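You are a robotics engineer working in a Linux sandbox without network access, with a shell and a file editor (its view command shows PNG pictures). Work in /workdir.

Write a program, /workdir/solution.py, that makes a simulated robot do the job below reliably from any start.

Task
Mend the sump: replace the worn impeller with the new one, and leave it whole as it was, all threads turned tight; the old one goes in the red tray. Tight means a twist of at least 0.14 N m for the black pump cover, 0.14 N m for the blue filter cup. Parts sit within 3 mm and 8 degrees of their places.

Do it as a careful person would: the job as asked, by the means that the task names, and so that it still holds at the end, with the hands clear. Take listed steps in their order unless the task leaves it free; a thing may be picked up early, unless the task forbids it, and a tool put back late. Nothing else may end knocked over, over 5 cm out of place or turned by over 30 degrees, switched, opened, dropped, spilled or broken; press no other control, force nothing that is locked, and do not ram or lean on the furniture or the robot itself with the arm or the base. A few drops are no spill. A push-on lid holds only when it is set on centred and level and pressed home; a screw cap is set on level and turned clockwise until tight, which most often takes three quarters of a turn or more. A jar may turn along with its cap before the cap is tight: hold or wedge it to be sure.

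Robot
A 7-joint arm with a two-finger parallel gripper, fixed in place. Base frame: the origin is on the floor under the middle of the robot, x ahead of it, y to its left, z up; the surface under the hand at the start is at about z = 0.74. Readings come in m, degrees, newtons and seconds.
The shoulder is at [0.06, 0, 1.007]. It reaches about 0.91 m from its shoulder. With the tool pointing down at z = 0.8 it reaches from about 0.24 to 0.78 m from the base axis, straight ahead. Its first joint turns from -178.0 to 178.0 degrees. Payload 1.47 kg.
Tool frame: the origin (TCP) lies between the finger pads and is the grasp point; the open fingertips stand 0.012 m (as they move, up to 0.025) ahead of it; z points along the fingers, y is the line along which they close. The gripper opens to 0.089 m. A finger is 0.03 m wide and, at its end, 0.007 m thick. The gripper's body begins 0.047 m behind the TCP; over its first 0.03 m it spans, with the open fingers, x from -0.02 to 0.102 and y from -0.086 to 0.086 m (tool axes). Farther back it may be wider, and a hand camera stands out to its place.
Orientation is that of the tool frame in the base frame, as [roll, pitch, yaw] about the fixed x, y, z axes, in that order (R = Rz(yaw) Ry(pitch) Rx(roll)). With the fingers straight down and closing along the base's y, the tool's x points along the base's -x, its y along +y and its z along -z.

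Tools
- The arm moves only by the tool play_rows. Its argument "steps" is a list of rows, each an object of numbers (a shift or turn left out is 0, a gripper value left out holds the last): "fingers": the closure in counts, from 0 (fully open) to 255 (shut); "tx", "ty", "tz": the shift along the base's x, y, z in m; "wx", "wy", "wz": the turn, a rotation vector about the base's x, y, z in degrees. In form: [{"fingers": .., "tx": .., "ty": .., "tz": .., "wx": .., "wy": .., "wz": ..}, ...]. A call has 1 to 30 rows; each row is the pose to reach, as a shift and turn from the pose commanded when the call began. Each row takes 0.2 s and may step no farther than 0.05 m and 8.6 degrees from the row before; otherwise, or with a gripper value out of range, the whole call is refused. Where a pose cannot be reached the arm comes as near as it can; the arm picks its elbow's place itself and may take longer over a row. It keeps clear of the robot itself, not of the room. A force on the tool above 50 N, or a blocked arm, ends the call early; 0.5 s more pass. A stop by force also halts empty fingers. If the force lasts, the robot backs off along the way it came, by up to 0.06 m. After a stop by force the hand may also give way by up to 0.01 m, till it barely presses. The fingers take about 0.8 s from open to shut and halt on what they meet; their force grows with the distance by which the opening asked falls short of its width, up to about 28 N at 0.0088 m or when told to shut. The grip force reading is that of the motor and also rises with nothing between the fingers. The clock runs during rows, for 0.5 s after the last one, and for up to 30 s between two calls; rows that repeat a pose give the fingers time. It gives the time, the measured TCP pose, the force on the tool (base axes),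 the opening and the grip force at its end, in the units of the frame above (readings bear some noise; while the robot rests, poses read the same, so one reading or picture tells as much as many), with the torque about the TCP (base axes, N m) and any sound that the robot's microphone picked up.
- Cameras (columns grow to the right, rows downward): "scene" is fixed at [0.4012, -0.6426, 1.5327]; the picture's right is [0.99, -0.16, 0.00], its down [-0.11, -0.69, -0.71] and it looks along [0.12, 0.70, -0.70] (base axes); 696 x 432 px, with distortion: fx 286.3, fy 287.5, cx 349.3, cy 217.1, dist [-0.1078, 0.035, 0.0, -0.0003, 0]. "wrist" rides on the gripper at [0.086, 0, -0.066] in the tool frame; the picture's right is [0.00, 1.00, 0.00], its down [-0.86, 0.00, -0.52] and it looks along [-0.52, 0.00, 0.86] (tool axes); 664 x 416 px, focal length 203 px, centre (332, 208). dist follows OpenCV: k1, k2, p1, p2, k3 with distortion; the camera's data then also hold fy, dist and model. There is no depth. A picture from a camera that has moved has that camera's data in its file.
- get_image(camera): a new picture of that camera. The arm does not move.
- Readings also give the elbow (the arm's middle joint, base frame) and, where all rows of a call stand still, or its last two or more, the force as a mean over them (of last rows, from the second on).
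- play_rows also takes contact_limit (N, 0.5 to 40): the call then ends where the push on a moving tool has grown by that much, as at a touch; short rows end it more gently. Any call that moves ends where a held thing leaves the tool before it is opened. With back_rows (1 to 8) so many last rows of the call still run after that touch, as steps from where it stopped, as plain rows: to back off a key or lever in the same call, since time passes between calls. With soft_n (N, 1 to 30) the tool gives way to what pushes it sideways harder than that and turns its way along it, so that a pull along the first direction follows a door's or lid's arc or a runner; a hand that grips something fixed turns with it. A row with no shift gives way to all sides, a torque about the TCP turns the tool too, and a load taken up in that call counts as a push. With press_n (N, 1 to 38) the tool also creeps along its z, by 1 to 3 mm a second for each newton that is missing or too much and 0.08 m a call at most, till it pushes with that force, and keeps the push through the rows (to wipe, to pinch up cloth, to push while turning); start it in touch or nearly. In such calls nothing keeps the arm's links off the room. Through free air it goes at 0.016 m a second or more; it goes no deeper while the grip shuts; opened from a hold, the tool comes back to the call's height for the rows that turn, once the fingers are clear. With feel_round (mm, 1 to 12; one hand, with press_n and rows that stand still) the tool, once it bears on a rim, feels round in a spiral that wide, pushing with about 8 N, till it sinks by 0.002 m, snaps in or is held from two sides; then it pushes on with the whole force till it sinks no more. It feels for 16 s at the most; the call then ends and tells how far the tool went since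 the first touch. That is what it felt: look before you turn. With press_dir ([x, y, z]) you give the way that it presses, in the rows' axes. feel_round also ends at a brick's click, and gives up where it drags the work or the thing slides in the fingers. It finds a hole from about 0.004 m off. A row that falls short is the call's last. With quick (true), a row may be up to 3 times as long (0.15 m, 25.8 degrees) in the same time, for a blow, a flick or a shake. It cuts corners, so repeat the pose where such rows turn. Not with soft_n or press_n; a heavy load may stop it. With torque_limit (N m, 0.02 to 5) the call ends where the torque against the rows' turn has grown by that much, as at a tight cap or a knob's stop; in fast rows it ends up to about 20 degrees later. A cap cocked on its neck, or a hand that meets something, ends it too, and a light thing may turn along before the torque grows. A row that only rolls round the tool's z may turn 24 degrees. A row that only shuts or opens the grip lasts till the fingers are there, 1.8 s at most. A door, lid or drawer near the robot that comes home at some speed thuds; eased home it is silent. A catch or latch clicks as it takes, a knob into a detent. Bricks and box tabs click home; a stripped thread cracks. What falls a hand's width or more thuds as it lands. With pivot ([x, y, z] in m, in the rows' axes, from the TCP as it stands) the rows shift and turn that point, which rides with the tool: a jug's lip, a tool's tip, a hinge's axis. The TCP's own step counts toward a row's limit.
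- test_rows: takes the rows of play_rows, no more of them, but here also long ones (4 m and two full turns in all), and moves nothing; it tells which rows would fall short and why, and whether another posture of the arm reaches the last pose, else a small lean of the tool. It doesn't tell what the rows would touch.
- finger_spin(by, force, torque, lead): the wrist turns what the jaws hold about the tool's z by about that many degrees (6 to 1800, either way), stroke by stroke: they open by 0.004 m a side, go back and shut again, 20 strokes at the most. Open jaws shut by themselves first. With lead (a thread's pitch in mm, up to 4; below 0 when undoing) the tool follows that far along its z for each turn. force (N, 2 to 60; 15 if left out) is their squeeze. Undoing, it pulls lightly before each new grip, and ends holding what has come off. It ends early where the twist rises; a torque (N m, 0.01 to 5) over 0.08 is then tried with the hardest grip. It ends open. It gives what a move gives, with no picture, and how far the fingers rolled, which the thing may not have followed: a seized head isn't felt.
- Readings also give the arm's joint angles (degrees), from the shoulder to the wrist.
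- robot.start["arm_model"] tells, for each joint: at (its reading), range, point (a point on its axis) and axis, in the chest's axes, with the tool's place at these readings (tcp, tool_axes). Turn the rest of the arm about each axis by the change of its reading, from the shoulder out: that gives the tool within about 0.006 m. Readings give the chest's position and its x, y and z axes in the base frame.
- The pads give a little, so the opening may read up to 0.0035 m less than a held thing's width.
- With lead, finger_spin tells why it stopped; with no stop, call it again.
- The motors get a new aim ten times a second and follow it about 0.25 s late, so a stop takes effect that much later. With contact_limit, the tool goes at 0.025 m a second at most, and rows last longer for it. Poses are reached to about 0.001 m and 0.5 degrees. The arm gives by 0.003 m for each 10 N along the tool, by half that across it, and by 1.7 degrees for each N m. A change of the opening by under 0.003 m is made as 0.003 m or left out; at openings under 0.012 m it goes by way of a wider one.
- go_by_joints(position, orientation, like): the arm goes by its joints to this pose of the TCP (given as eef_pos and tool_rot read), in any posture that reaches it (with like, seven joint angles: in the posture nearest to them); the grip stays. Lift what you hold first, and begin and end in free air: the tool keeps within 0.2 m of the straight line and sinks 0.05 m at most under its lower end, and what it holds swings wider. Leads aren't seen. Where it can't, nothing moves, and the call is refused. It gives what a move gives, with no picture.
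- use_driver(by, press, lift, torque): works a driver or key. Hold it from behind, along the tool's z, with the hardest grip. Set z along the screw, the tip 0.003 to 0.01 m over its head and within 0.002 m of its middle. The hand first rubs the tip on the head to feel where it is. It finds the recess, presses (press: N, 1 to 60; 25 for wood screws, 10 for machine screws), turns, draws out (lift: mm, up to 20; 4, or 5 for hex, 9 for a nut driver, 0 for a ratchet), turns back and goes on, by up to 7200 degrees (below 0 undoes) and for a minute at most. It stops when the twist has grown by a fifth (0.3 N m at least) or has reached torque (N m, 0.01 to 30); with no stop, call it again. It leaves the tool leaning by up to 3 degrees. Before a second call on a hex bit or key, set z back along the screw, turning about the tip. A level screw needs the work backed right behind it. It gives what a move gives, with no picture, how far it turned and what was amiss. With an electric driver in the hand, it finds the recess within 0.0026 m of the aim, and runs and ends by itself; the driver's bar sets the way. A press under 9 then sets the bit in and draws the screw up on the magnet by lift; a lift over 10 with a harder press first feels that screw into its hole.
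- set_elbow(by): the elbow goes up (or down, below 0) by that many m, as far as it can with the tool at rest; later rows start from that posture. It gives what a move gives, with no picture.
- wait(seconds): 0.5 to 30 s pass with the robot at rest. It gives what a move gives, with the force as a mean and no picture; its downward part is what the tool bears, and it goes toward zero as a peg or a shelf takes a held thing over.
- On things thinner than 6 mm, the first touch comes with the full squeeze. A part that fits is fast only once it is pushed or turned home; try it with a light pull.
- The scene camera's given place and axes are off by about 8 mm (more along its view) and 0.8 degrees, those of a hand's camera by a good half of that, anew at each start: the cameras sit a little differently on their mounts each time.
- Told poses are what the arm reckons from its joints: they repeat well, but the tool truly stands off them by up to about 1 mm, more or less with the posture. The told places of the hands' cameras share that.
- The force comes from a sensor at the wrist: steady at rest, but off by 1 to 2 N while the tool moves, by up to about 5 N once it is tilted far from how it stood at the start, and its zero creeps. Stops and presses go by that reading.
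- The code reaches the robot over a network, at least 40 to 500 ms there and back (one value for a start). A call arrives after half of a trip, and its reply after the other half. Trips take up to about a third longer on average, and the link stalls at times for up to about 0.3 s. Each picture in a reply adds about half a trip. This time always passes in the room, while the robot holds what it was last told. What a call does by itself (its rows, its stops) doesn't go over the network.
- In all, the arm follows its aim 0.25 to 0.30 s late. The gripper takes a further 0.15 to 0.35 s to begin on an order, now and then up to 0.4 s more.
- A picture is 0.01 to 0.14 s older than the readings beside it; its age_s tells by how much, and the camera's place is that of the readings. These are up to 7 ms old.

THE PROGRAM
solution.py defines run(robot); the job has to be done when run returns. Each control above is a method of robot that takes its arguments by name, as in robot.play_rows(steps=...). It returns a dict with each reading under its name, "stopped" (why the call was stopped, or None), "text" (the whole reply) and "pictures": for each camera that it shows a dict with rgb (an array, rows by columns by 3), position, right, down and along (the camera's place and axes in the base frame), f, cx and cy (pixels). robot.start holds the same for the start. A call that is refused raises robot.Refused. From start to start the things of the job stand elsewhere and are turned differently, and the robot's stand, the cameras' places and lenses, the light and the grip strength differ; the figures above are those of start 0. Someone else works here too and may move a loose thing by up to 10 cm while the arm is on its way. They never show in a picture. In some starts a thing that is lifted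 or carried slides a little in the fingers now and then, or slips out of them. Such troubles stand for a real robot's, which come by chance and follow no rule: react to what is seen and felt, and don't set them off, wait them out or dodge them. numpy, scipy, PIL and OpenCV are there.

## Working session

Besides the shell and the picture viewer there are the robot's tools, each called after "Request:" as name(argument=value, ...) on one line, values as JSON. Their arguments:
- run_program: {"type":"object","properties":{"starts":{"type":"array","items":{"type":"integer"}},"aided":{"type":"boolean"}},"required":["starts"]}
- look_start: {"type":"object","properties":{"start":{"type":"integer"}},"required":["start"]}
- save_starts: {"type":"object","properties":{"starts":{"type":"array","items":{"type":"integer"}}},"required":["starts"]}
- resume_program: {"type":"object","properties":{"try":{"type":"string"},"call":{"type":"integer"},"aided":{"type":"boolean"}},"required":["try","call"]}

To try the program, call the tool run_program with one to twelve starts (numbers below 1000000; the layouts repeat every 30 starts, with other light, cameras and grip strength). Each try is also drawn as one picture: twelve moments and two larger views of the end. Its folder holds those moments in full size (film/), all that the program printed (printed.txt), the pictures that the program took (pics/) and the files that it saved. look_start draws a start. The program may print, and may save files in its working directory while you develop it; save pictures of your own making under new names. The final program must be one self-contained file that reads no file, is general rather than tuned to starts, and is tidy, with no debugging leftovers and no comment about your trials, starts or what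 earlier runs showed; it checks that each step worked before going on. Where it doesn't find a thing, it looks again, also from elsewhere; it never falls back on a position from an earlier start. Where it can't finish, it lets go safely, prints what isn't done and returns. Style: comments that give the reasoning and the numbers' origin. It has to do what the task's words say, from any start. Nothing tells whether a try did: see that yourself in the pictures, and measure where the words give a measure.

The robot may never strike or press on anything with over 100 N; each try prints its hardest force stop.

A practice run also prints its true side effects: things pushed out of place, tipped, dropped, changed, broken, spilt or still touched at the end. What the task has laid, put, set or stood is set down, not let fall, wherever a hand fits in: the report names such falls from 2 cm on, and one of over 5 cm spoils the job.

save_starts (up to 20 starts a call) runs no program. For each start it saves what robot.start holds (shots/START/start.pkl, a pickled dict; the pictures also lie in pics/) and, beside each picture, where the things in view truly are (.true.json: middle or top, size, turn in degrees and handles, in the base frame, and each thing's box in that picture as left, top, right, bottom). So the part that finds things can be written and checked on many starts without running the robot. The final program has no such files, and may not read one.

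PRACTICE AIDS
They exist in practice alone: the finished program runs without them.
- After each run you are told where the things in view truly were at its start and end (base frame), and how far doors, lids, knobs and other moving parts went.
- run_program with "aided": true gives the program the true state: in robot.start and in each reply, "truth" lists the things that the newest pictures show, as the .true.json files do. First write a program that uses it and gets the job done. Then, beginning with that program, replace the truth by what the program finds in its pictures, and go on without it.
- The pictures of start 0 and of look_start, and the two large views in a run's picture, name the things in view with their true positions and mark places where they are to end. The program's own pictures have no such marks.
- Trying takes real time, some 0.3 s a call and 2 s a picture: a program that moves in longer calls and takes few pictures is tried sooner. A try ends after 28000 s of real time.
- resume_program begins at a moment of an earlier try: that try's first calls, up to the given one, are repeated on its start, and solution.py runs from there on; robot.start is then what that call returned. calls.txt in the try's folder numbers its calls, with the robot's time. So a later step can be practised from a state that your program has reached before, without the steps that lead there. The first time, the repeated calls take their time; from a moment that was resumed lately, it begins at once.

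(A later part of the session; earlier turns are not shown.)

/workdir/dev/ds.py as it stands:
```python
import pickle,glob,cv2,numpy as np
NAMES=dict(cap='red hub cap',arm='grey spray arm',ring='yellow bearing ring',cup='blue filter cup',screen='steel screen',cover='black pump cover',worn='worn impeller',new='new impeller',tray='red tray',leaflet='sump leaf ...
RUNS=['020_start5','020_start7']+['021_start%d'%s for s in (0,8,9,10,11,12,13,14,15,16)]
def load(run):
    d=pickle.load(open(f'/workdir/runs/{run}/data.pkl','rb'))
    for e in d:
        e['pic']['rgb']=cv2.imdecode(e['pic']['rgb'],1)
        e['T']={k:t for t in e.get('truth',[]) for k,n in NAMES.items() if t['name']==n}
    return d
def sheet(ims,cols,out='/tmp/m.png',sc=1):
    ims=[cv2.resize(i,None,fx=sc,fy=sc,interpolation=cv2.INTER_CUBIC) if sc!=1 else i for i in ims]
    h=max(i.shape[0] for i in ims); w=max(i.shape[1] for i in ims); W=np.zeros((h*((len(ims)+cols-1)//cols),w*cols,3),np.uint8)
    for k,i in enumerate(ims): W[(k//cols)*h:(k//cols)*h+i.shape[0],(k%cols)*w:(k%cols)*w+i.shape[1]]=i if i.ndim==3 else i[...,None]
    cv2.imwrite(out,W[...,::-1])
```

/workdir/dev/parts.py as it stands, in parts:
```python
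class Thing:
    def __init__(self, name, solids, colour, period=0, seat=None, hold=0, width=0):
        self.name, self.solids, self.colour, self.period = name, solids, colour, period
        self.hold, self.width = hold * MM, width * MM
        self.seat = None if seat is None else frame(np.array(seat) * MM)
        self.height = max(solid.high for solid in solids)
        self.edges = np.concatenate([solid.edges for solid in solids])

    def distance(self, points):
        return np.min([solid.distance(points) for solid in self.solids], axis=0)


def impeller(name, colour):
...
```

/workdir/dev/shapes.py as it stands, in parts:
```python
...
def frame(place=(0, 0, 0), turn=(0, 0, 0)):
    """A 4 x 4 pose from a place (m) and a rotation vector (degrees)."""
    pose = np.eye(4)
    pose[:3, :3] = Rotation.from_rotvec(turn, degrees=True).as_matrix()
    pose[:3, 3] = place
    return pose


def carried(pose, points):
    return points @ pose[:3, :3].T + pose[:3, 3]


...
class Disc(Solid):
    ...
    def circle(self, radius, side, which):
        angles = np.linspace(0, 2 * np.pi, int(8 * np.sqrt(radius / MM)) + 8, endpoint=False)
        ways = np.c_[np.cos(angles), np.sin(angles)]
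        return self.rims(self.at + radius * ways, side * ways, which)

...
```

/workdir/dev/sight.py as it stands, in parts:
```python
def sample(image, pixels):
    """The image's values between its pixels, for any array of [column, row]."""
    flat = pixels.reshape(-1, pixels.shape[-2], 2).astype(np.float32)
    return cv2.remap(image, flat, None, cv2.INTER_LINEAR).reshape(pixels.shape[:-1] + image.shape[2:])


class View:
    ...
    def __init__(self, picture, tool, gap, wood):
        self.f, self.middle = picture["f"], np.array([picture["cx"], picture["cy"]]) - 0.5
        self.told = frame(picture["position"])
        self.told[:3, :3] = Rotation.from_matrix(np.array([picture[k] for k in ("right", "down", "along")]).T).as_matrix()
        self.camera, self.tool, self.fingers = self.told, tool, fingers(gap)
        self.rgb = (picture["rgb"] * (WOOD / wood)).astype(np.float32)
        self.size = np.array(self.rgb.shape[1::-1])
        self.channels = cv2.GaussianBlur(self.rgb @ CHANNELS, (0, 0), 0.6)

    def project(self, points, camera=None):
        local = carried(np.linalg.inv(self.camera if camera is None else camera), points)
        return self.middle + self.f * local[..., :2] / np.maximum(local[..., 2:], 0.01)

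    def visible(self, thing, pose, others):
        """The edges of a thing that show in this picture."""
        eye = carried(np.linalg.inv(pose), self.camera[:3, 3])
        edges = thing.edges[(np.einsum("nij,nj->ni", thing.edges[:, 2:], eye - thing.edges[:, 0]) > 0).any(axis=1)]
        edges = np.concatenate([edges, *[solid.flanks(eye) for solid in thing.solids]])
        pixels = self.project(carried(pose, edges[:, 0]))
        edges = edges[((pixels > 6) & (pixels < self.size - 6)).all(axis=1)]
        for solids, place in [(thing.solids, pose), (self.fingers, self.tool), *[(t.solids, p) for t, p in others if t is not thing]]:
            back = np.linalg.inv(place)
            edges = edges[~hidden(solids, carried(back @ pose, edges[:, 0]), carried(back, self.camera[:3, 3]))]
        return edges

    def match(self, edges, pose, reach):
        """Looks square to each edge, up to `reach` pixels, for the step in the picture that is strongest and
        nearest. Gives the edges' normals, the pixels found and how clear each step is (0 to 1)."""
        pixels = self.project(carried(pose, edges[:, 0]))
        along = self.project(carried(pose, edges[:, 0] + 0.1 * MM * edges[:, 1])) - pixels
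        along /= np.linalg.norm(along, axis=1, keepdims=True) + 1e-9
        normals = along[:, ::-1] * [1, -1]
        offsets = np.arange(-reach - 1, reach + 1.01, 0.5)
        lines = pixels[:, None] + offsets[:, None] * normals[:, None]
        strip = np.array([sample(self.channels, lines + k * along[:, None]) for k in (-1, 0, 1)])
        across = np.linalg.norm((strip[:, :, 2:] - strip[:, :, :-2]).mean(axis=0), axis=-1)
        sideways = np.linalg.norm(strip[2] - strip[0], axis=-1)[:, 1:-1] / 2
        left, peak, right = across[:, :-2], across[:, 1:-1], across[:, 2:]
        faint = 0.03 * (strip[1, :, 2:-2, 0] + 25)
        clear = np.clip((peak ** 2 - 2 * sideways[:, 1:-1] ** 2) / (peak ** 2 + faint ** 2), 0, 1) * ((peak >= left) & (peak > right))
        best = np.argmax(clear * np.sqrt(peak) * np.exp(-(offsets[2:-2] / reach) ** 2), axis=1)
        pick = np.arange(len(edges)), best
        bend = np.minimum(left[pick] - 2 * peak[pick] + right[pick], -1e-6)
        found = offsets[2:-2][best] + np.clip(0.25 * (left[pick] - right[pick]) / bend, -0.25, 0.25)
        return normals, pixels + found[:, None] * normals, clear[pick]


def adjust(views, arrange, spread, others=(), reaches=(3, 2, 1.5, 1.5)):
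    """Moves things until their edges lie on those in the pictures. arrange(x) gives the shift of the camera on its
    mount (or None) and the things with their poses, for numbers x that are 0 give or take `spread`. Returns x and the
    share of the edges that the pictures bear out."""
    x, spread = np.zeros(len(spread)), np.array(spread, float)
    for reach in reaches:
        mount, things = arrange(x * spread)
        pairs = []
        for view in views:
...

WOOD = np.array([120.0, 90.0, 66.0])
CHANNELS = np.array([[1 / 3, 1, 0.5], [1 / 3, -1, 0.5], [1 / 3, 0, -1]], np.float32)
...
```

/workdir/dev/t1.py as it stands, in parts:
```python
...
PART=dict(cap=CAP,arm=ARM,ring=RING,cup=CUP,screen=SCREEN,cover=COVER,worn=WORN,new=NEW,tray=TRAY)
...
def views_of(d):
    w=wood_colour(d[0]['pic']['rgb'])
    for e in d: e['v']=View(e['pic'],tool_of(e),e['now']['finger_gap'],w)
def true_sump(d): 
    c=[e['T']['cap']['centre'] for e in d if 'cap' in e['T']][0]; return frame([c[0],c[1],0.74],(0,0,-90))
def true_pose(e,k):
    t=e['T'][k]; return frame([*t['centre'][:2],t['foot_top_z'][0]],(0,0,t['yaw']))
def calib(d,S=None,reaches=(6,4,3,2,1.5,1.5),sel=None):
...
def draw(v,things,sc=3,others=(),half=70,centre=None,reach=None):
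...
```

```bash
cd /workdir; python3 - <<'E'
s=open('dev/parts.py').read()
s=s.replace('''        self.edges = np.concatenate([solid.edges for solid in solids])
''','''        self.edges = np.concatenate([solid.edges for solid in solids])
        self.radius = np.linalg.norm(self.edges[:, 0, :2], axis=1).max()
        self.middle = np.array([0, 0, self.height / 2])
        cloud = RANDOM.uniform([-self.radius, -self.radius, 0], [self.radius, self.radius, self.height], (20000, 3))
        self.flesh = cloud[self.distance(cloud) < 0][:400]
''').replace('class Thing:','RANDOM = np.random.default_rng(0)\n\n\nclass Thing:')
open('dev/parts.py','w').write(s)
s=open('dev/sight.py').read()
s=s.replace('''        self.channels = cv2.GaussianBlur(self.rgb @ CHANNELS, (0, 0), 0.6)
''','''        self.channels = cv2.GaussianBlur(self.rgb @ CHANNELS, (0, 0), 0.6)
        self.maps = {}

    def likeness(self, colour):
        """For each pixel, how like that colour it is (0 to 1)."""
        if colour not in self.maps:
            r, g, b = np.moveaxis(np.log((cv2.GaussianBlur(self.rgb, (0, 0), 0.8) + 8) / (WOOD + 8)), -1, 0)
            usual, play = COLOURS[colour]
            off = np.sum(((np.dstack([r - g, b - g, (r + g + b) / 3]) - usual) / play) ** 2, axis=-1)
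            like = (1 / (1 + off ** 2)).astype(np.float32)
            for solid in self.fingers:
                corners = np.array([[*corner, z] for corner in solid.corners for z in (solid.low, solid.high)])
                cv2.fillConvexPoly(like, cv2.convexHull(self.project(carried(self.tool, corners)).astype(np.int32)), 0)
            self.maps[colour] = like
        return self.maps[colour]

    def grain(self, blur):
        """For each pixel the direction of the edges near it, as the cosine and sine of twice their angle; shorter
        where they are faint or run every way."""
        if blur not in self.maps:
            dx, dy = (cv2.Sobel(self.channels, -1, *order, scale=1 / 8) for order in ((1, 0), (0, 1)))
            xx, xy, yy = (cv2.GaussianBlur(np.sum(a * b, axis=-1), (0, 0), blur) for a, b in ((dx, dx), (dx, dy), (dy, dy)))
            faint = 0.025 * (self.channels[..., 0] + 25)
            self.maps[blur] = np.dstack([yy - xx, -2 * xy]) / (xx + yy + faint ** 2)[..., None]
        return self.maps[blur]

    def rate(self, thing, poses, blur, count):
        """How well each of many poses suits the picture: the thing's colour inside its outline and not outside,
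        and edges that run as its own do."""
        local = (np.linalg.inv(self.camera) @ poses).astype(np.float32)
        turn, shift = local[:, :3, :3], local[:, None, :3, 3]
        edges = thing.edges[np.linspace(0, len(thing.edges) - 1, count).astype(int)].astype(np.float32)

        def pixels(points):
            seen = (turn.reshape(-1, 3) @ points.T.astype(np.float32)).reshape(len(poses), 3, -1).transpose(0, 2, 1) + shift
            return self.middle.astype(np.float32) + seen[..., :2] * (self.f / np.maximum(seen[..., 2:], 0.01))

        eye = -(shift @ turn)[:, 0]
        first, second = (eye @ edges[:, k].T > np.sum(edges[:, k] * edges[:, 0], axis=1) for k in (2, 3))
        shown, outline = first | second, first ^ second
        at = pixels(edges[:, 0])
        u, v = np.moveaxis(pixels(edges[:, 0] + MM * edges[:, 1]) - at, -1, 0)
        grain = sample(self.grain(blur), at)
        agree = (grain[..., 0] * (u * u - v * v) + grain[..., 1] * 2 * u * v) / (u * u + v * v + 1e-9)
        inside = sample(self.likeness(thing.colour), pixels(thing.flesh[: count // 2])).mean(axis=1)
        outside = sample(self.likeness(thing.colour), pixels(edges[:, 0] + 4 * MM * (edges[:, 2] + edges[:, 3])))
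        return (2 * np.sum(agree * shown, axis=1) / (shown.sum(axis=1) + 5) + inside
                - np.sum(outside * outline, axis=1) / (outline.sum(axis=1) + 5))
''')
s=s.replace('''WOOD = np.array([120.0''','''def varied(pose, axes, x):
    """The pose shifted and turned by each row of x (m, degrees), along and about the given axes."""
    x = np.atleast_2d(x)
    moves = np.tile(np.eye(4), (len(x), 1, 1))
    moves[:, :3, :3], moves[:, :3, 3] = Rotation.from_rotvec(x[:, 3:], degrees=True).as_matrix(), x[:, :3]
    return axes @ moves @ np.linalg.inv(axes) @ pose


def search(thing, views, pose, axes, spread):
    """The few poses within `spread` of a guess that suit the pictures best: many are drawn at random, and the
    best of them climb by ever smaller random steps while the worse half drops out."""
    spread = np.array(spread, float)
    cell = np.r_[[4 * MM] * 3, [np.degrees(4 * MM / thing.radius)] * 3]
    cells = np.maximum(2 * spread / cell, 1)
    count = int(np.clip(cells.prod(), 400, 60000))

    def rate(x, blur, detail):
        return np.concatenate([np.mean([view.rate(thing, varied(pose, axes, part), blur, detail) for view in views], axis=0)
                               for part in np.array_split(x, len(x) // 4000 + 1)])

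    x = RANDOM.uniform(-spread, spread, (count, 6))
    x = x[np.argsort(-rate(x, 2.5, 60))[: max(24, count // 200)]]
    step = np.minimum(spread, cell * max(1, cells.prod() / count) ** (1 / max(1, np.sum(cells > 1))))
    for blur in (2.5, 2.5, 2.5, 1.5, 1.5, 0.8, 0.8):
        young = np.clip(x[:, None] + step * RANDOM.normal(0, 0.6, (len(x), 40, 6)) * (np.arange(40) > 0)[:, None], -spread, spread)
        rates = rate(young.reshape(-1, 6), blur, 150).reshape(len(x), 40)
        x = young[np.arange(len(x)), rates.argmax(axis=1)][np.argsort(-rates.max(axis=1))[: max(4, len(x) // 2)]]
        step = step * 0.7
    return varied(pose, axes, x[:4])


def locate(thing, views, pose, spread, axes=None, others=()):
    """Where a thing is, given a guess and how far off that may be (m and degrees along and about the axes, which
    are the base's through its middle if not given). Returns the pose and how well the pictures bear it out."""
    axes = frame(carried(pose, thing.middle)) if axes is None else axes
    free = np.flatnonzero(spread)
    results = []
    for start in search(thing, views, pose, axes, spread):
        pivot = frame(carried(start @ np.linalg.inv(pose), axes[:3, 3]) - axes[:3, 3]) @ axes

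        def moved(x):
            return varied(start, pivot, np.eye(6)[free].T @ x)[0]

        x, share = adjust(views, lambda x: (None, [(thing, moved(x))]), np.minimum(spread, [0.003] * 3 + [5] * 3)[free], others, (2, 1.5, 1.5))
        colour = np.mean([sample(view.likeness(thing.colour), view.project(carried(moved(x), thing.flesh))) for view in views])
        results.append((share * min(1, 0.3 + 2 * colour), moved(x)))
    share, pose = max(results, key=lambda result: result[0])
    return pose, share


COLOURS = {"red": ((0.6, 0.1, -0.3), (0.3, 0.2, 1.2)), "blue": ((-0.65, 0.72, -0.2), (0.3, 0.3, 1.2)),
           "yellow": ((-0.06, -0.7, 0), (0.18, 0.38, 1.2)), "brown": ((-0.03, -0.06, -0.8), (0.1, 0.13, 0.55)),
           "pale": ((-0.25, 0.25, 0.5), (0.13, 0.14, 0.7)), "black": ((-0.25, 0.27, -0.9), (0.13, 0.14, 0.6))}
WOOD = np.array([120.0''')
open('dev/sight.py','w').write(s)
E
cat > dev/t2.py <<'E'
exec(open('/workdir/dev/t1.py').read())
import collections
rng=np.random.default_rng(1); st=collections.defaultdict(list); bad=[]
def err(p,P,t):
    a=np.degrees(np.arctan2(*(P[:3,:3].T@p[:3,0])[1::-1])); per=t.period
    return np.r_[(p[:3,3]-P[:3,3])*1e3,(a+per/2)%per-per/2 if per else 0]
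for r in RUNS[:-1]:
    d=load(r); views_of(d); calib(d); S=true_sump(d)
    for e in d:
        k=e['part']; v=e['v']
        if e['tag'] in('hover',) and k in e['T'] and e['T'][k]['foot_top_z'][0]<.745:
            t=PART[k]; P=true_pose(e,k); g=frame([*rng.uniform(-.1,.1,2),0])@P@frame(turn=(0,0,rng.uniform(-180,180))); t0=time.time()
            p,q=locate(t,[v],g,[.12,.12,0,0,0,t.period/2]); x=err(p,P,t); st[k].append(np.r_[x,q,time.time()-t0])
            if np.abs(x).max()>3: print(r,k,x,q); bad.append(draw(v,[(t,p)],2,half=100))
            for j in ('cap','ring','cup','cover','new','worn','arm','screen'):
                if rng.random()<0.3 and (j not in e['T'] or np.abs(np.array(e['T'][j]['centre'][:2])-P[:2,3]).max()>.15):
                    p,q=locate(PART[j],[v],P,[.12,.12,0,0,0,PART[j].period/2]); st['neg '+j].append([q])
for k,v in sorted(st.items()):
    v=np.array(v); print(k,len(v),v.mean(0),v.std(0),'min q %.2f'%v[:,4].min() if v.shape[1]>1 else np.sort(v[:,0])[-3:])
if bad: sheet(bad[:10],5)
E
python3 dev/t2.py
```

```text
021_start9 cup [-0.14 -3.26  0.   -0.22] 0.6399014924227755
arm 13 [-0.28 -0.43  0.   -0.22  0.67  0.77] [0.82 1.16 0.   0.17 0.04 0.07] min q 0.58
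cap 11 [-0.13  0.57  0.    0.    0.56  0.17] [0.68 0.75 0.   0.   0.06 0.03] min q 0.43
cover 11 [ 0.32 -0.22  0.    0.    0.71  0.21] [0.59 0.75 0.   0.   0.04 0.03] min q 0.63
cup 11 [ 0.04 -0.48 -0.    0.08  0.69  0.77] [0.87 1.   0.   0.64 0.03 0.1 ] min q 0.64
neg arm 15 [0.08] [0.04] [0.13 0.15 0.15]
neg cap 12 [0.07] [0.02] [0.09 0.1  0.11]
neg cover 21 [0.05] [0.01] [0.07 0.08 0.08]
neg cup 11 [0.05] [0.02] [0.05 0.07 0.1 ]
neg new 18 [0.09] [0.06] [0.13 0.21 0.22]
neg ring 17 [0.08] [0.03] [0.12 0.13 0.13]
neg screen 25 [0.07] [0.03] [0.1  0.12 0.16]
neg worn 27 [0.11] [0.06] [0.19 0.2  0.2 ]
new 15 [ 0.24 -0.44 -0.   -0.16  0.6   0.44] [0.77 1.1  0.   0.75 0.04 0.07] min q 0.50
ring 14 [ 0.28 -0.31  0.    0.    0.65  0.17] [0.83 0.68 0.   0.   0.06 0.03] min q 0.55
screen 11 [ 0.37  0.02  0.   -0.02  0.82  0.8 ] [1.01 0.45 0.   0.24 0.03 0.11] min q 0.75
```

```bash
cd /workdir; cat > dev/t3.py <<'E'
exec(open('/workdir/dev/t1.py').read())
import collections
rng=np.random.default_rng(1); st=collections.defaultdict(list); bad=[]
for r in RUNS[:-1]:
    d=load(r); views_of(d); x,q,th=calib(d); S=true_sump(d); off=th[0][1][:3,3]-S[:3,3]
    for e in d:
        k=e['part']; v=e['v']
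        if e['tag']=='carry' and k in e['T'] and e['now']['eef_pos'][2]>0.825 and abs(e['now']['eef_pos'][1]-S[1,3])<.02 and e['now']['eef_pos'][0]>.57:
            t=PART[k]; T=e['T'][k]; g=v.tool@frame([0,0,t.hold],(180,0,0)); t0=time.time()
            g=v.tool@frame(rng.uniform(-1,1,3)*[.005,0,.006],rng.uniform(-1,1,3)*[0,4,5 if t.period else 0])@np.linalg.inv(v.tool)@g
            p,q=locate(t,[v],g,[.010,.001,.012,1.5,8,10 if t.period else 0],v.tool@frame([0,0,.018])); c=carried(p,t.middle)
            x=np.r_[v.tool[:3,:3].T@(c-off-T['centre'])*1e3,np.degrees(np.arccos(p[2,2]))-T['tilt'],((np.degrees(np.arctan2(p[1,0],p[0,0]))-T['yaw'])+30)%60-30 if t.period else 0]
            st[k].append(np.r_[x,q,time.time()-t0])
            if np.abs(x).max()>2.2 or q<.4: print(r,k,x,round(q,2),T['tilt']); bad.append(draw(v,[(t,p)],2,half=100))
for k,v in sorted(st.items()):
    v=np.array(v); print(k,len(v),v.mean(0),v.std(0),'min q %.2f'%v[:,5].min())
if bad: sheet(bad[:10],5)
E
python3 dev/t3.py
```

```text
020_start5 new [ 2.15  0.31 -0.4   3.03  0.02] 0.47 0
020_start5 cap [-1.78 -0.04  2.4   2.2   0.  ] 0.59 0
020_start7 new [ 1.46 -0.59 -0.88  5.19  3.79] 0.46 0
020_start7 arm [-0.46 -0.31  1.83  2.68 -0.09] 0.35 0
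020_start7 cap [-1.76 -0.63  2.9   1.74  0.  ] 0.69 0
021_start0 cup [ 1.23 -0.25  4.56  9.46  1.83] 0.57 0
021_start8 cup [1.71 0.24 1.86 5.82 1.12] 0.58 0
021_start8 cap [-3.46 -0.12  3.1   0.94  0.  ] 0.67 0
021_start9 new [ 2.01 -0.11 -1.12  4.57  4.  ] 0.42 0
021_start9 cup [-0.84 -0.02  2.28  1.19  0.77] 0.55 0
021_start9 cap [-2.25  0.09  2.02  1.16  0.  ] 0.65 0
021_start10 cap [-4.07 -0.73  5.48  4.21  0.  ] 0.49 0
021_start11 new [ 1.09 -0.7  -0.44  2.49  3.74] 0.39 0
021_start12 new [ 2.24  0.25 -2.4   2.71 -0.03] 0.38 0
021_start12 cup [ 2.08 -0.07  1.91  8.56  1.3 ] 0.56 0
021_start12 cap [-4.55  0.27  6.34  4.37  0.  ] 0.43 0
021_start13 new [ 1.88 -0.21 -1.92  6.42  6.5 ] 0.45 0
021_start13 cover [-6.12  0.53  6.45  6.6   0.  ] 0.36 0
021_start13 cup [-0.99 -0.18  2.51  0.07  0.61] 0.54 1
021_start13 cap [-6.97 -0.3  10.05  6.56  0.  ] 0.38 0
021_start14 cup [ 2.71 -0.1   1.89  9.88  1.24] 0.6 0
021_start14 ring [-1.51 -0.68  1.9   2.22  0.  ] 0.59 0
021_start14 cap [-7.17 -0.15  8.89  6.42  0.  ] 0.4 0
021_start15 new [ 2.04 -0.2  -2.13  1.65  0.77] 0.39 0
021_start15 cover [-1.35 -0.04  3.11  0.48  0.  ] 0.45 0
021_start15 ring [-2.13 -0.49  2.13  2.53  0.  ] 0.55 0
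021_start15 cap [-3.67 -0.42  3.32  1.68  0.  ] 0.62 0
arm 11 [-0.24 -0.18  0.16  0.74 -0.14  0.53  0.3 ] [0.28 0.47 0.65 0.67 0.23 0.07 0.03] min q 0.35
cap 11 [-3.56 -0.3   4.36  2.87  0.    0.57  0.16] [1.92 0.32 2.8  2.05 0.   0.12 0.02] min q 0.38
cover 11 [-0.8   0.12  2.14  0.77  0.    0.57  0.2 ] [1.75 0.32 1.45 1.87 0.   0.09 0.02] min q 0.36
cup 11 [ 0.06 -0.12  2.1   3.55  0.83  0.55  0.18] [1.47 0.19 0.85 3.82 0.5  0.04 0.02] min q 0.48
new 11 [ 1.38 -0.29 -1.05  2.55  1.5   0.44  0.19] [0.92 0.35 0.88 2.15 2.43 0.04 0.02] min q 0.38
ring 11 [-1.15 -0.33  1.33  1.57  0.    0.58  0.17] [0.55 0.52 0.49 0.44 0.   0.02 0.02] min q 0.55
screen 11 [ 0.14 -0.1   0.2   0.23 -0.02  0.77  0.2 ] [0.34 0.43 0.31 0.09 0.25 0.02 0.03] min q 0.73
```

```bash
cd /workdir; cat > dev/t4.py <<'E'
exec(open('/workdir/dev/t1.py').read())
ims=[]
def show(v,t,p,half=45,sc=5):
    ed=v.visible(t,p,[]); n,f,c=v.match(ed,p,1.5); px=v.project(carried(p,ed[:,0]))
    g=np.clip(v.rgb/255,0,1)**.7*255
    im=cv2.resize(g.astype(np.uint8),None,fx=sc,fy=sc,interpolation=cv2.INTER_CUBIC)
    I=lambda q:tuple(np.round((q+.5)*sc-.5).astype(int).tolist())
    for s in v.fingers:
        for z in (s.low,s.high): cv2.polylines(im,[np.array([I(q) for q in v.project(carried(v.tool,np.c_[s.corners,[z]*4]))])],True,(0,255,255),1)
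    for a,b,w in zip(px,f,c): cv2.circle(im,I(a),2,(0,255,0),-1); 
    cc=v.project(carried(p,t.middle)); x,y=np.clip(np.round(cc-half).astype(int),0,v.size-2*half)*sc
    return im[y:y+2*half*sc,x:x+2*half*sc]
for r in ('021_start14','021_start12'):
    d=load(r); views_of(d); x,q,th=calib(d); S=true_sump(d); off=th[0][1][:3,3]-S[:3,3]
    for k in ('cap','ring','cup','new'):
        e=[e for e in d if e['tag']=='carry' and e['part']==k][-1]; P=frame(off)@true_pose(e,k); ims.append(show(e['v'],PART[k],P,half=48))
sheet(ims,4)
E
python3 dev/t4.py
```

```text
(no output)
```

View /tmp/m.png

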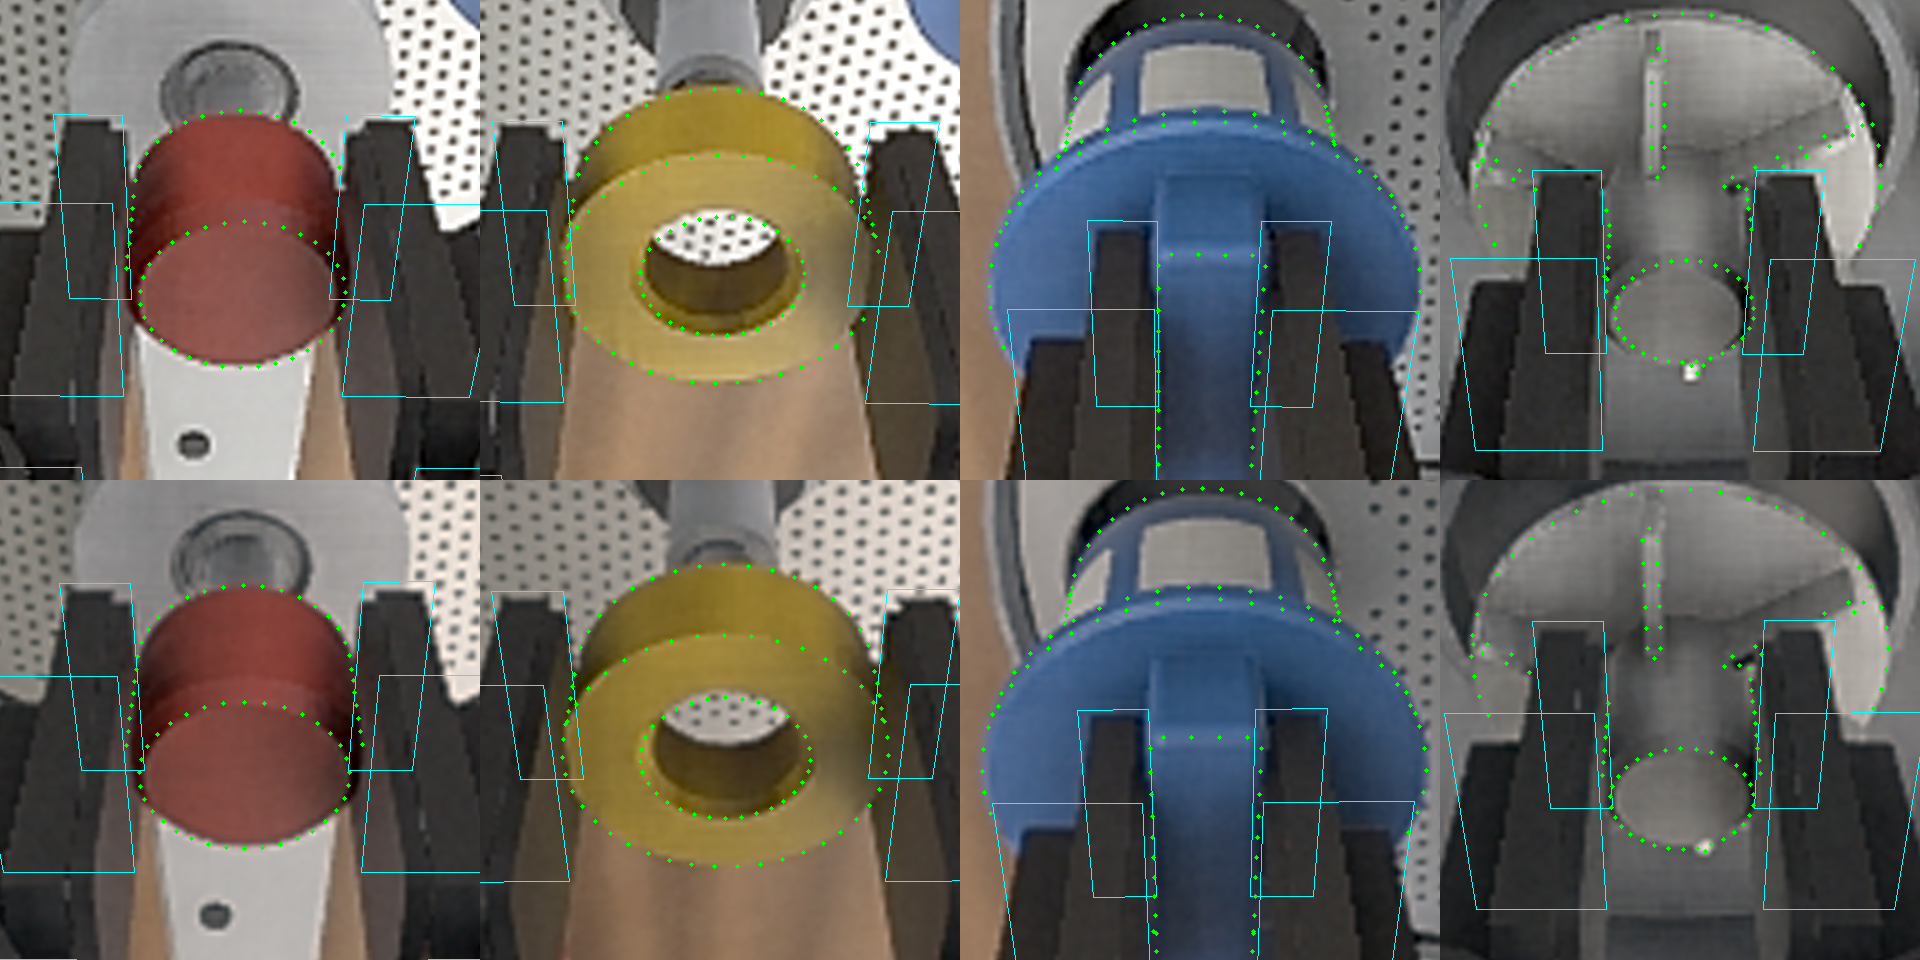

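```bash
cd /workdir; python3 - <<'E'
s=open('dev/sight.py').read()
s=s.replace('''def adjust(''','''def likeness_of(thing, view, pose):
    """A copy of the thing with just those edges that this picture shows clearly, each moved to where it is seen."""
    edges = view.visible(thing, pose, ())
    normals, found, clear = view.match(edges, pose, 1.5)
    points = carried(np.linalg.inv(view.camera) @ pose, edges[:, 0])
    points[:, :2] = (found - view.middle) / view.f * points[:, 2:]
    edges[:, 0] = carried(np.linalg.inv(pose) @ view.camera, points)
    flanks = ~edges[:, 2].any(axis=1)
    edges[flanks, 2:] = carried(np.linalg.inv(pose), view.camera[:3, 3]) - edges[flanks, :1]
    seen = copy.copy(thing)
    seen.edges, seen.solids = edges[clear > 0.6], []
    return seen


def adjust(''',1)
open('dev/sight.py','w').write(s)
s=open('dev/shapes.py').read(); open('dev/shapes.py','w').write('import copy\n\n'+s)
E
cat > dev/t3.py <<'E'
exec(open('/workdir/dev/t1.py').read())
import collections
rng=np.random.default_rng(1); st=collections.defaultdict(list); bad=[]
for r in RUNS[:-1]:
    d=load(r); views_of(d); x,q,th=calib(d); S=true_sump(d); off=th[0][1][:3,3]-S[:3,3]
    for e in d:
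        k=e['part']; v=e['v']
        if e['tag']=='grip':
            t=PART[k]; p,q0=locate(t,[v],true_pose(e,k),[.004,.004,0,0,0,4 if t.period else 0]); seen=likeness_of(t,v,p); inhand=np.linalg.inv(v.camera)@p; T0=e['T'][k]; e0=v.tool[:3,:3].T@(carried(p,t.middle)-T0['centre'])
        if e['tag']=='carry' and k in e['T']:
            T=e['T'][k]; t0=time.time(); g0=v.camera@inhand
            for rep in range(2):
                g=v.tool@frame(rep*rng.uniform(-1,1,3)*[.005,0,.006],rep*rng.uniform(-1,1,3)*[0,4,5 if t.period else 0])@np.linalg.inv(v.tool)@g0
                p,q=locate(seen,[v],g,[.010,.001,.012,1.5,8,10 if t.period else 0],v.tool@frame([0,0,.018])); c=carried(p,t.middle)
            dd=np.linalg.inv(v.tool)@p@np.linalg.inv(g0)@v.tool; sl=np.r_[v.tool[:3,:3].T@(c-carried(g0,t.middle))*1e3,Rotation.from_matrix(dd[:3,:3]).as_rotvec(degrees=True)]
            tr=(v.tool[:3,:3].T@(T['centre']-carried(g0,t.middle))+e0)*1e3
            if T['tilt']==0 and abs(tr[2])<2: st[k].append(np.r_[sl,q,time.time()-t0])
            if np.abs(sl[:3]).max()>1.5 or np.abs(sl[3:]).max()>2 or q<.4 or T['tilt']>1: print(r,k,'est',sl,'q',round(q,2),'true',tr.round(1),T['tilt']); bad.append(draw(v,[(seen,p)],2,half=100))
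for k,v in sorted(st.items()):
    v=np.array(v); print(k,len(v),v.mean(0),v.std(0),'min q %.2f'%v[:,6].min())
if bad: sheet(bad[:10],5)
E
python3 dev/t3.py
```

```text
020_start5 cup est [ 1.85  0.88  5.52 -1.49 10.49 -0.08] q 0.52 true [-0.3 -2.9  0.4] 0
020_start7 cup est [ 1.55 -0.03 -0.34  0.2   5.75 -0.1 ] q 0.6 true [ 0.2  0.5 -0. ] 0
020_start7 arm est [-0.01  0.    3.23  0.02  0.    0.1 ] q 0.76 true [ 1.4 -0.1  3.6] 0
021_start0 cup est [-0.01 -0.04  7.26  0.07 -1.1  -0.24] q 0.69 true [-0.2  0.   6.6] 1
021_start0 new est [-0.79 -0.05 -0.3  -0.14  2.59  0.43] q 0.64 true [-1.1 -0.   0.7] 3
021_start0 cup est [ 0.28 -0.15  7.54  1.03  9.48 -1.61] q 0.57 true [ 0.   1.8 -0.4] 0
021_start8 ring est [-1.07 -0.21  0.76  1.3  -2.09 -0.03] q 0.66 true [-0.1  0.8 -0.5] 0
021_start8 screen est [-0.1  -0.08  1.27 -0.07  0.49  2.46] q 0.83 true [-1.  -0.1  1. ] 0
021_start8 new est [ 1.08 -0.01 -0.15 -0.46 -2.52  0.22] q 0.54 true [ 1.9 -0.2  0.7] 3
021_start8 cover est [-4.92  0.43  3.75  0.04  5.21  0.02] q 0.37 true [ 1.3  0.3 -0. ] 0
021_start8 arm est [-0.08 -0.03  3.75  0.45 -0.1   0.03] q 0.75 true [-0.3  0.   3.7] 0
021_start8 cap est [-6.44  0.43  8.64 -1.2   3.17  0.04] q 0.37 true [ 0.7 -1.1  0.8] 0
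021_start9 cap est [ 0.55 -0.03 -0.32 -0.43 -3.07  0.02] q 0.7 true [0.6 0.8 0.2] 3
021_start9 cup est [-2.34  0.98  0.95 -1.71  2.21 -0.5 ] q 0.54 true [-0.8 -0.4 -1. ] 1
021_start10 cup est [-0.48 -0.55  2.22  1.1   1.85 -0.42] q 0.58 true [-0.7  0.4 -0. ] 0
021_start10 ring est [-4.55 -0.76  4.01  0.41 -3.02 -0.02] q 0.46 true [-0.9 -0.3 -0.1] 0
021_start11 cup est [ 3.15 -0.09  2.69 -0.07 12.36 -2.04] q 0.5 true [-1.  -0.8  0.2] 0
021_start11 cap est [-5.75  0.26  7.54 -0.73  4.62  0.03] q 0.39 true [-0.2 -0.4  0.6] 0
021_start12 cup est [ 2.18 -0.43  2.33  1.3   9.9  -1.71] q 0.53 true [-2.1 -0.3 -0. ] 0
021_start13 cup est [-3.2  -0.71  2.25  0.92  0.95  0.27] q 0.52 true [-0.7  0.3 -0.5] 0
021_start13 cup est [ 1.26  0.59  5.85 -1.3  10.11 -2.22] q 0.45 true [-0.6 -1.9 -0. ] 1
021_start14 arm est [ 0.02  0.01  4.87 -0.03  0.02  0.1 ] q 0.85 true [-0.2  0.1  4.6] 0
021_start14 cover est [-5.03 -0.    1.32 -0.08  2.1   0.02] q 0.65 true [-4.4  0.8  1. ] 2
021_start14 arm est [-0.13  0.02  6.09  0.19  0.02 -0.  ] q 0.79 true [-0.1  0.3  6.3] 0
021_start15 ring est [-0.55 -0.06  0.11  0.96 -2.05 -0.06] q 0.66 true [ 0.1 -0.4 -0.6] 0
021_start15 cup est [ 1.21  0.47  1.82 -1.02  5.65 -0.36] q 0.51 true [-0.1  0.2  0.1] 0
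021_start15 ring est [-1.69 -0.1   1.67  0.4  -2.88 -0.02] q 0.6 true [-0.  -0.3 -0. ] 0
021_start15 cap est [-2.32  0.    2.32 -0.87 -0.96  0.02] q 0.59 true [-0.3 -0.2  0.3] 0
arm 17 [ 0.    0.   -0.02 -0.    0.01  0.    0.82  0.47] [0.03 0.04 0.06 0.17 0.04 0.01 0.03 0.06] min q 0.73
cap 21 [-1.06  0.03  1.21 -0.18  0.13  0.    0.68  0.25] [1.74 0.12 2.33 0.57 1.28 0.02 0.1  0.02] min q 0.37
cover 19 [-0.27 -0.    0.35  0.05  0.39  0.    0.71  0.28] [1.15 0.11 0.84 0.11 1.15 0.01 0.09 0.03] min q 0.37
cup 18 [ 0.34 -0.05  1.5   0.15  3.28 -0.54  0.63  0.27] [1.32 0.36 2.04 0.76 4.27 0.73 0.09 0.03] min q 0.50
new 9 [ 0.28 -0.05 -0.2  -0.23  0.33  0.29  0.6   0.26] [0.19 0.08 0.16 0.16 0.24 0.19 0.05 0.02] min q 0.54
ring 22 [-0.74 -0.07  0.58  0.33 -1.04 -0.01  0.68  0.26] [0.94 0.16 0.93 0.41 0.78 0.03 0.06 0.03] min q 0.46
screen 17 [-0.01 -0.    0.08 -0.01  0.07  0.14  0.85  0.33] [0.03 0.04 0.3  0.03 0.13 0.59 0.02 0.03] min q 0.82
```

```bash
cd /workdir; python3 - <<'E'
s=open('dev/sight.py').read()
s=s.replace('''        inside = sample(self.likeness(thing.colour), pixels(thing.flesh[: count // 2])).mean(axis=1)
        outside = sample(self.likeness(thing.colour), pixels(edges[:, 0] + 4 * MM * (edges[:, 2] + edges[:, 3])))
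        return (2 * np.sum(agree * shown, axis=1) / (shown.sum(axis=1) + 5) + inside
                - np.sum(outside * outline, axis=1) / (outline.sum(axis=1) + 5))
''','''        rates = 2 * np.sum(agree * shown, axis=1) / (shown.sum(axis=1) + 5)
        if thing.colour:
            inside = sample(self.likeness(thing.colour), pixels(thing.flesh[: count // 2]))
            outside = sample(self.likeness(thing.colour), pixels(edges[:, 0] + 4 * MM * (edges[:, 2] + edges[:, 3])))
            rates += inside.mean(axis=1) - np.sum(outside * outline, axis=1) / (outline.sum(axis=1) + 5)
        return rates
''')
s=s.replace("seen.edges, seen.solids = edges[clear > 0.6], []","seen.edges, seen.solids, seen.colour = edges[clear > 0.6], [], None")
s=s.replace("[: max(4, len(x) // 2)]]","[: max(6, len(x) * 2 // 3)]]").replace("    return varied(pose, axes, x[:4])","    return x[:6]")
a=s.index("    results = []\n"); b=s.index("COLOURS =")
s=s[:a]+'''    results = []
    for rough in [np.zeros(6), *search(thing, views, pose, axes, spread)]:
        start, pivot = varied(pose, axes, rough)[0], axes @ frame(rough[:3])

        def moved(x):
            return varied(start, pivot, np.eye(6)[free].T @ x)[0]

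        x, share = adjust(views, lambda x: (None, [(thing, moved(x))]), np.minimum(spread, [0.003] * 3 + [3] * 3)[free], others, (2, 1.5, 1.5))
        if thing.colour:
            colour = np.mean([sample(view.likeness(thing.colour), view.project(carried(moved(x), thing.flesh))) for view in views])
            share *= min(1, 0.3 + 2 * colour)
        results.append((share - 0.08 * np.linalg.norm((rough[free] + x) / np.array(spread)[free]), moved(x), share))
    return max(results, key=lambda result: result[0])[1:]


'''+s[b:]
open('dev/sight.py','w').write(s)
E
python3 dev/t3.py | grep -v "^0.*arm"; sed -i 's/for rep in range(2)/for rep in range(1)/' dev/t3.py;  python3 dev/t3.py | grep -v "^0.*arm"
```

```text
020_start7 cup est [ 0.1  -0.06 -0.11  0.19  2.9  -0.08] q 0.61 true [ 0.2  0.5 -0. ] 0
021_start0 cup est [ 0.04 -0.08  7.19  0.38 -1.01 -0.79] q 0.65 true [-0.2  0.   6.6] 1
021_start0 new est [-0.42 -0.11 -0.65  0.01  2.08  0.55] q 0.58 true [-1.1 -0.   0.7] 3
021_start0 cup est [-0.22 -0.18  0.65  0.29  0.37 -3.89] q 0.64 true [ 0.   1.8 -0.4] 0
021_start8 screen est [-0.09 -0.08  1.27 -0.07  0.48  2.46] q 0.83 true [-1.  -0.1  1. ] 0
021_start8 new est [ 0.94 -0.01  0.08 -0.31 -2.19  0.21] q 0.59 true [ 1.9 -0.2  0.7] 3
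021_start9 cap est [ 0.15 -0.09  0.08 -0.07 -3.18  0.  ] q 0.68 true [0.6 0.8 0.2] 3
021_start9 cup est [ 1.12  0.26 -1.86 -0.38  2.88 -0.17] q 0.6 true [-0.8 -0.4 -1. ] 1
021_start9 cup est [ 1.43  0.2  -0.47 -0.04  3.8  -1.  ] q 0.57 true [ 4.3 -0.9 -0.5] 0
021_start10 cup est [ 1.11  0.1  -2.96  0.52  1.73  1.48] q 0.54 true [-0.7  0.4 -0. ] 0
021_start11 cup est [ 3.27  0.07  2.47 -0.2  12.38 -2.19] q 0.49 true [-1.  -0.8  0.2] 0
021_start12 cup est [ 0.69  0.09 -0.7   0.11  3.52  0.04] q 0.54 true [ 0.1  0.5 -0.3] 0
021_start12 cup est [ 1.74  0.37 -3.03  0.35 -0.46  2.44] q 0.51 true [-2.1 -0.3 -0. ] 0
021_start13 cup est [-4.13 -0.45  3.01  0.38  0.54  0.08] q 0.51 true [-0.7  0.3 -0.5] 0
021_start14 cover est [-4.83 -0.01  0.98 -0.07  1.87  0.01] q 0.66 true [-4.4  0.8  1. ] 2
021_start14 cup est [-0.72 -0.21  0.4   0.44  2.2  -1.08] q 0.65 true [ 1.   1.3 -0.3] 0
021_start15 cap est [-1.65 -0.01  1.72 -0.75 -0.1   0.02] q 0.63 true [-0.3 -0.2  0.3] 0
arm 17 [ 0.    0.   -0.02  0.02  0.01  0.    0.83  0.5 ] [0.03 0.03 0.06 0.08 0.04 0.01 0.03 0.04] min q 0.73
cap 21 [-0.33 -0.01  0.31 -0.02 -0.13 -0.    0.72  0.27] [0.5  0.04 0.55 0.28 0.33 0.01 0.04 0.03] min q 0.63
cover 19 [-0.01 -0.03  0.16  0.05  0.11 -0.    0.72  0.32] [0.34 0.04 0.25 0.11 0.16 0.   0.05 0.04] min q 0.63
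cup 18 [ 0.29  0.   -0.05  0.12  1.73 -0.34  0.62  0.3 ] [1.39 0.2  1.39 0.37 2.86 1.29 0.08 0.03] min q 0.49
new 9 [ 0.32 -0.05 -0.23 -0.19  0.33  0.31  0.61  0.3 ] [0.17 0.08 0.13 0.16 0.31 0.24 0.05 0.03] min q 0.55
ring 22 [-0.45 -0.01  0.31 -0.06 -0.87  0.    0.69  0.28] [0.41 0.05 0.55 0.26 0.5  0.01 0.04 0.03] min q 0.62
screen 17 [-0.01 -0.    0.08 -0.01  0.07  0.14  0.85  0.38] [0.03 0.04 0.3  0.03 0.13 0.59 0.02 0.04] min q 0.82
021_start0 cup est [-0.38 -0.14  7.48  1.16 -1.65 -2.17] q 0.64 true [-0.2  0.   6.6] 1
021_start0 new est [-1.13 -0.    0.03 -0.27  2.33  0.05] q 0.63 true [-1.1 -0.   0.7] 3
021_start8 screen est [-0.1  -0.08  1.27 -0.07  0.48  2.47] q 0.83 true [-1.  -0.1  1. ] 0
021_start8 new est [ 0.99 -0.    0.02 -0.09 -1.87  0.24] q 0.59 true [ 1.9 -0.2  0.7] 3
021_start9 cap est [ 0.68 -0.04 -0.46  0.08 -3.05  0.01] q 0.7 true [0.6 0.8 0.2] 3
021_start14 cover est [-4.95 -0.01  1.16 -0.08  2.01  0.01] q 0.66 true [-4.4  0.8  1. ] 2
arm 17 [ 0.    0.01 -0.02 -0.03  0.01  0.    0.82  0.25] [0.04 0.03 0.06 0.06 0.04 0.01 0.04 0.04] min q 0.73
cap 21 [-0.12 -0.01  0.11  0.03 -0.06 -0.    0.72  0.16] [0.31 0.03 0.37 0.1  0.23 0.   0.03 0.05] min q 0.64
cover 19 [-0.01 -0.03  0.16  0.05  0.11  0.    0.72  0.19] [0.33 0.04 0.25 0.11 0.18 0.   0.05 0.03] min q 0.63
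cup 18 [ 0.07 -0.03  0.01  0.08  0.15 -0.28  0.69  0.17] [0.18 0.16 0.23 0.41 0.27 0.43 0.04 0.03] min q 0.61
new 9 [ 0.26 -0.04 -0.17 -0.09  0.36  0.28  0.61  0.17] [0.2  0.07 0.15 0.07 0.23 0.21 0.05 0.03] min q 0.54
ring 22 [-0.16 -0.02  0.02  0.03 -0.4  -0.    0.7   0.16] [0.22 0.04 0.33 0.12 0.45 0.   0.04 0.02] min q 0.62
screen 17 [-0.01 -0.    0.08 -0.01  0.07  0.14  0.85  0.21] [0.03 0.04 0.3  0.03 0.13 0.59 0.02 0.03] min q 0.82
```

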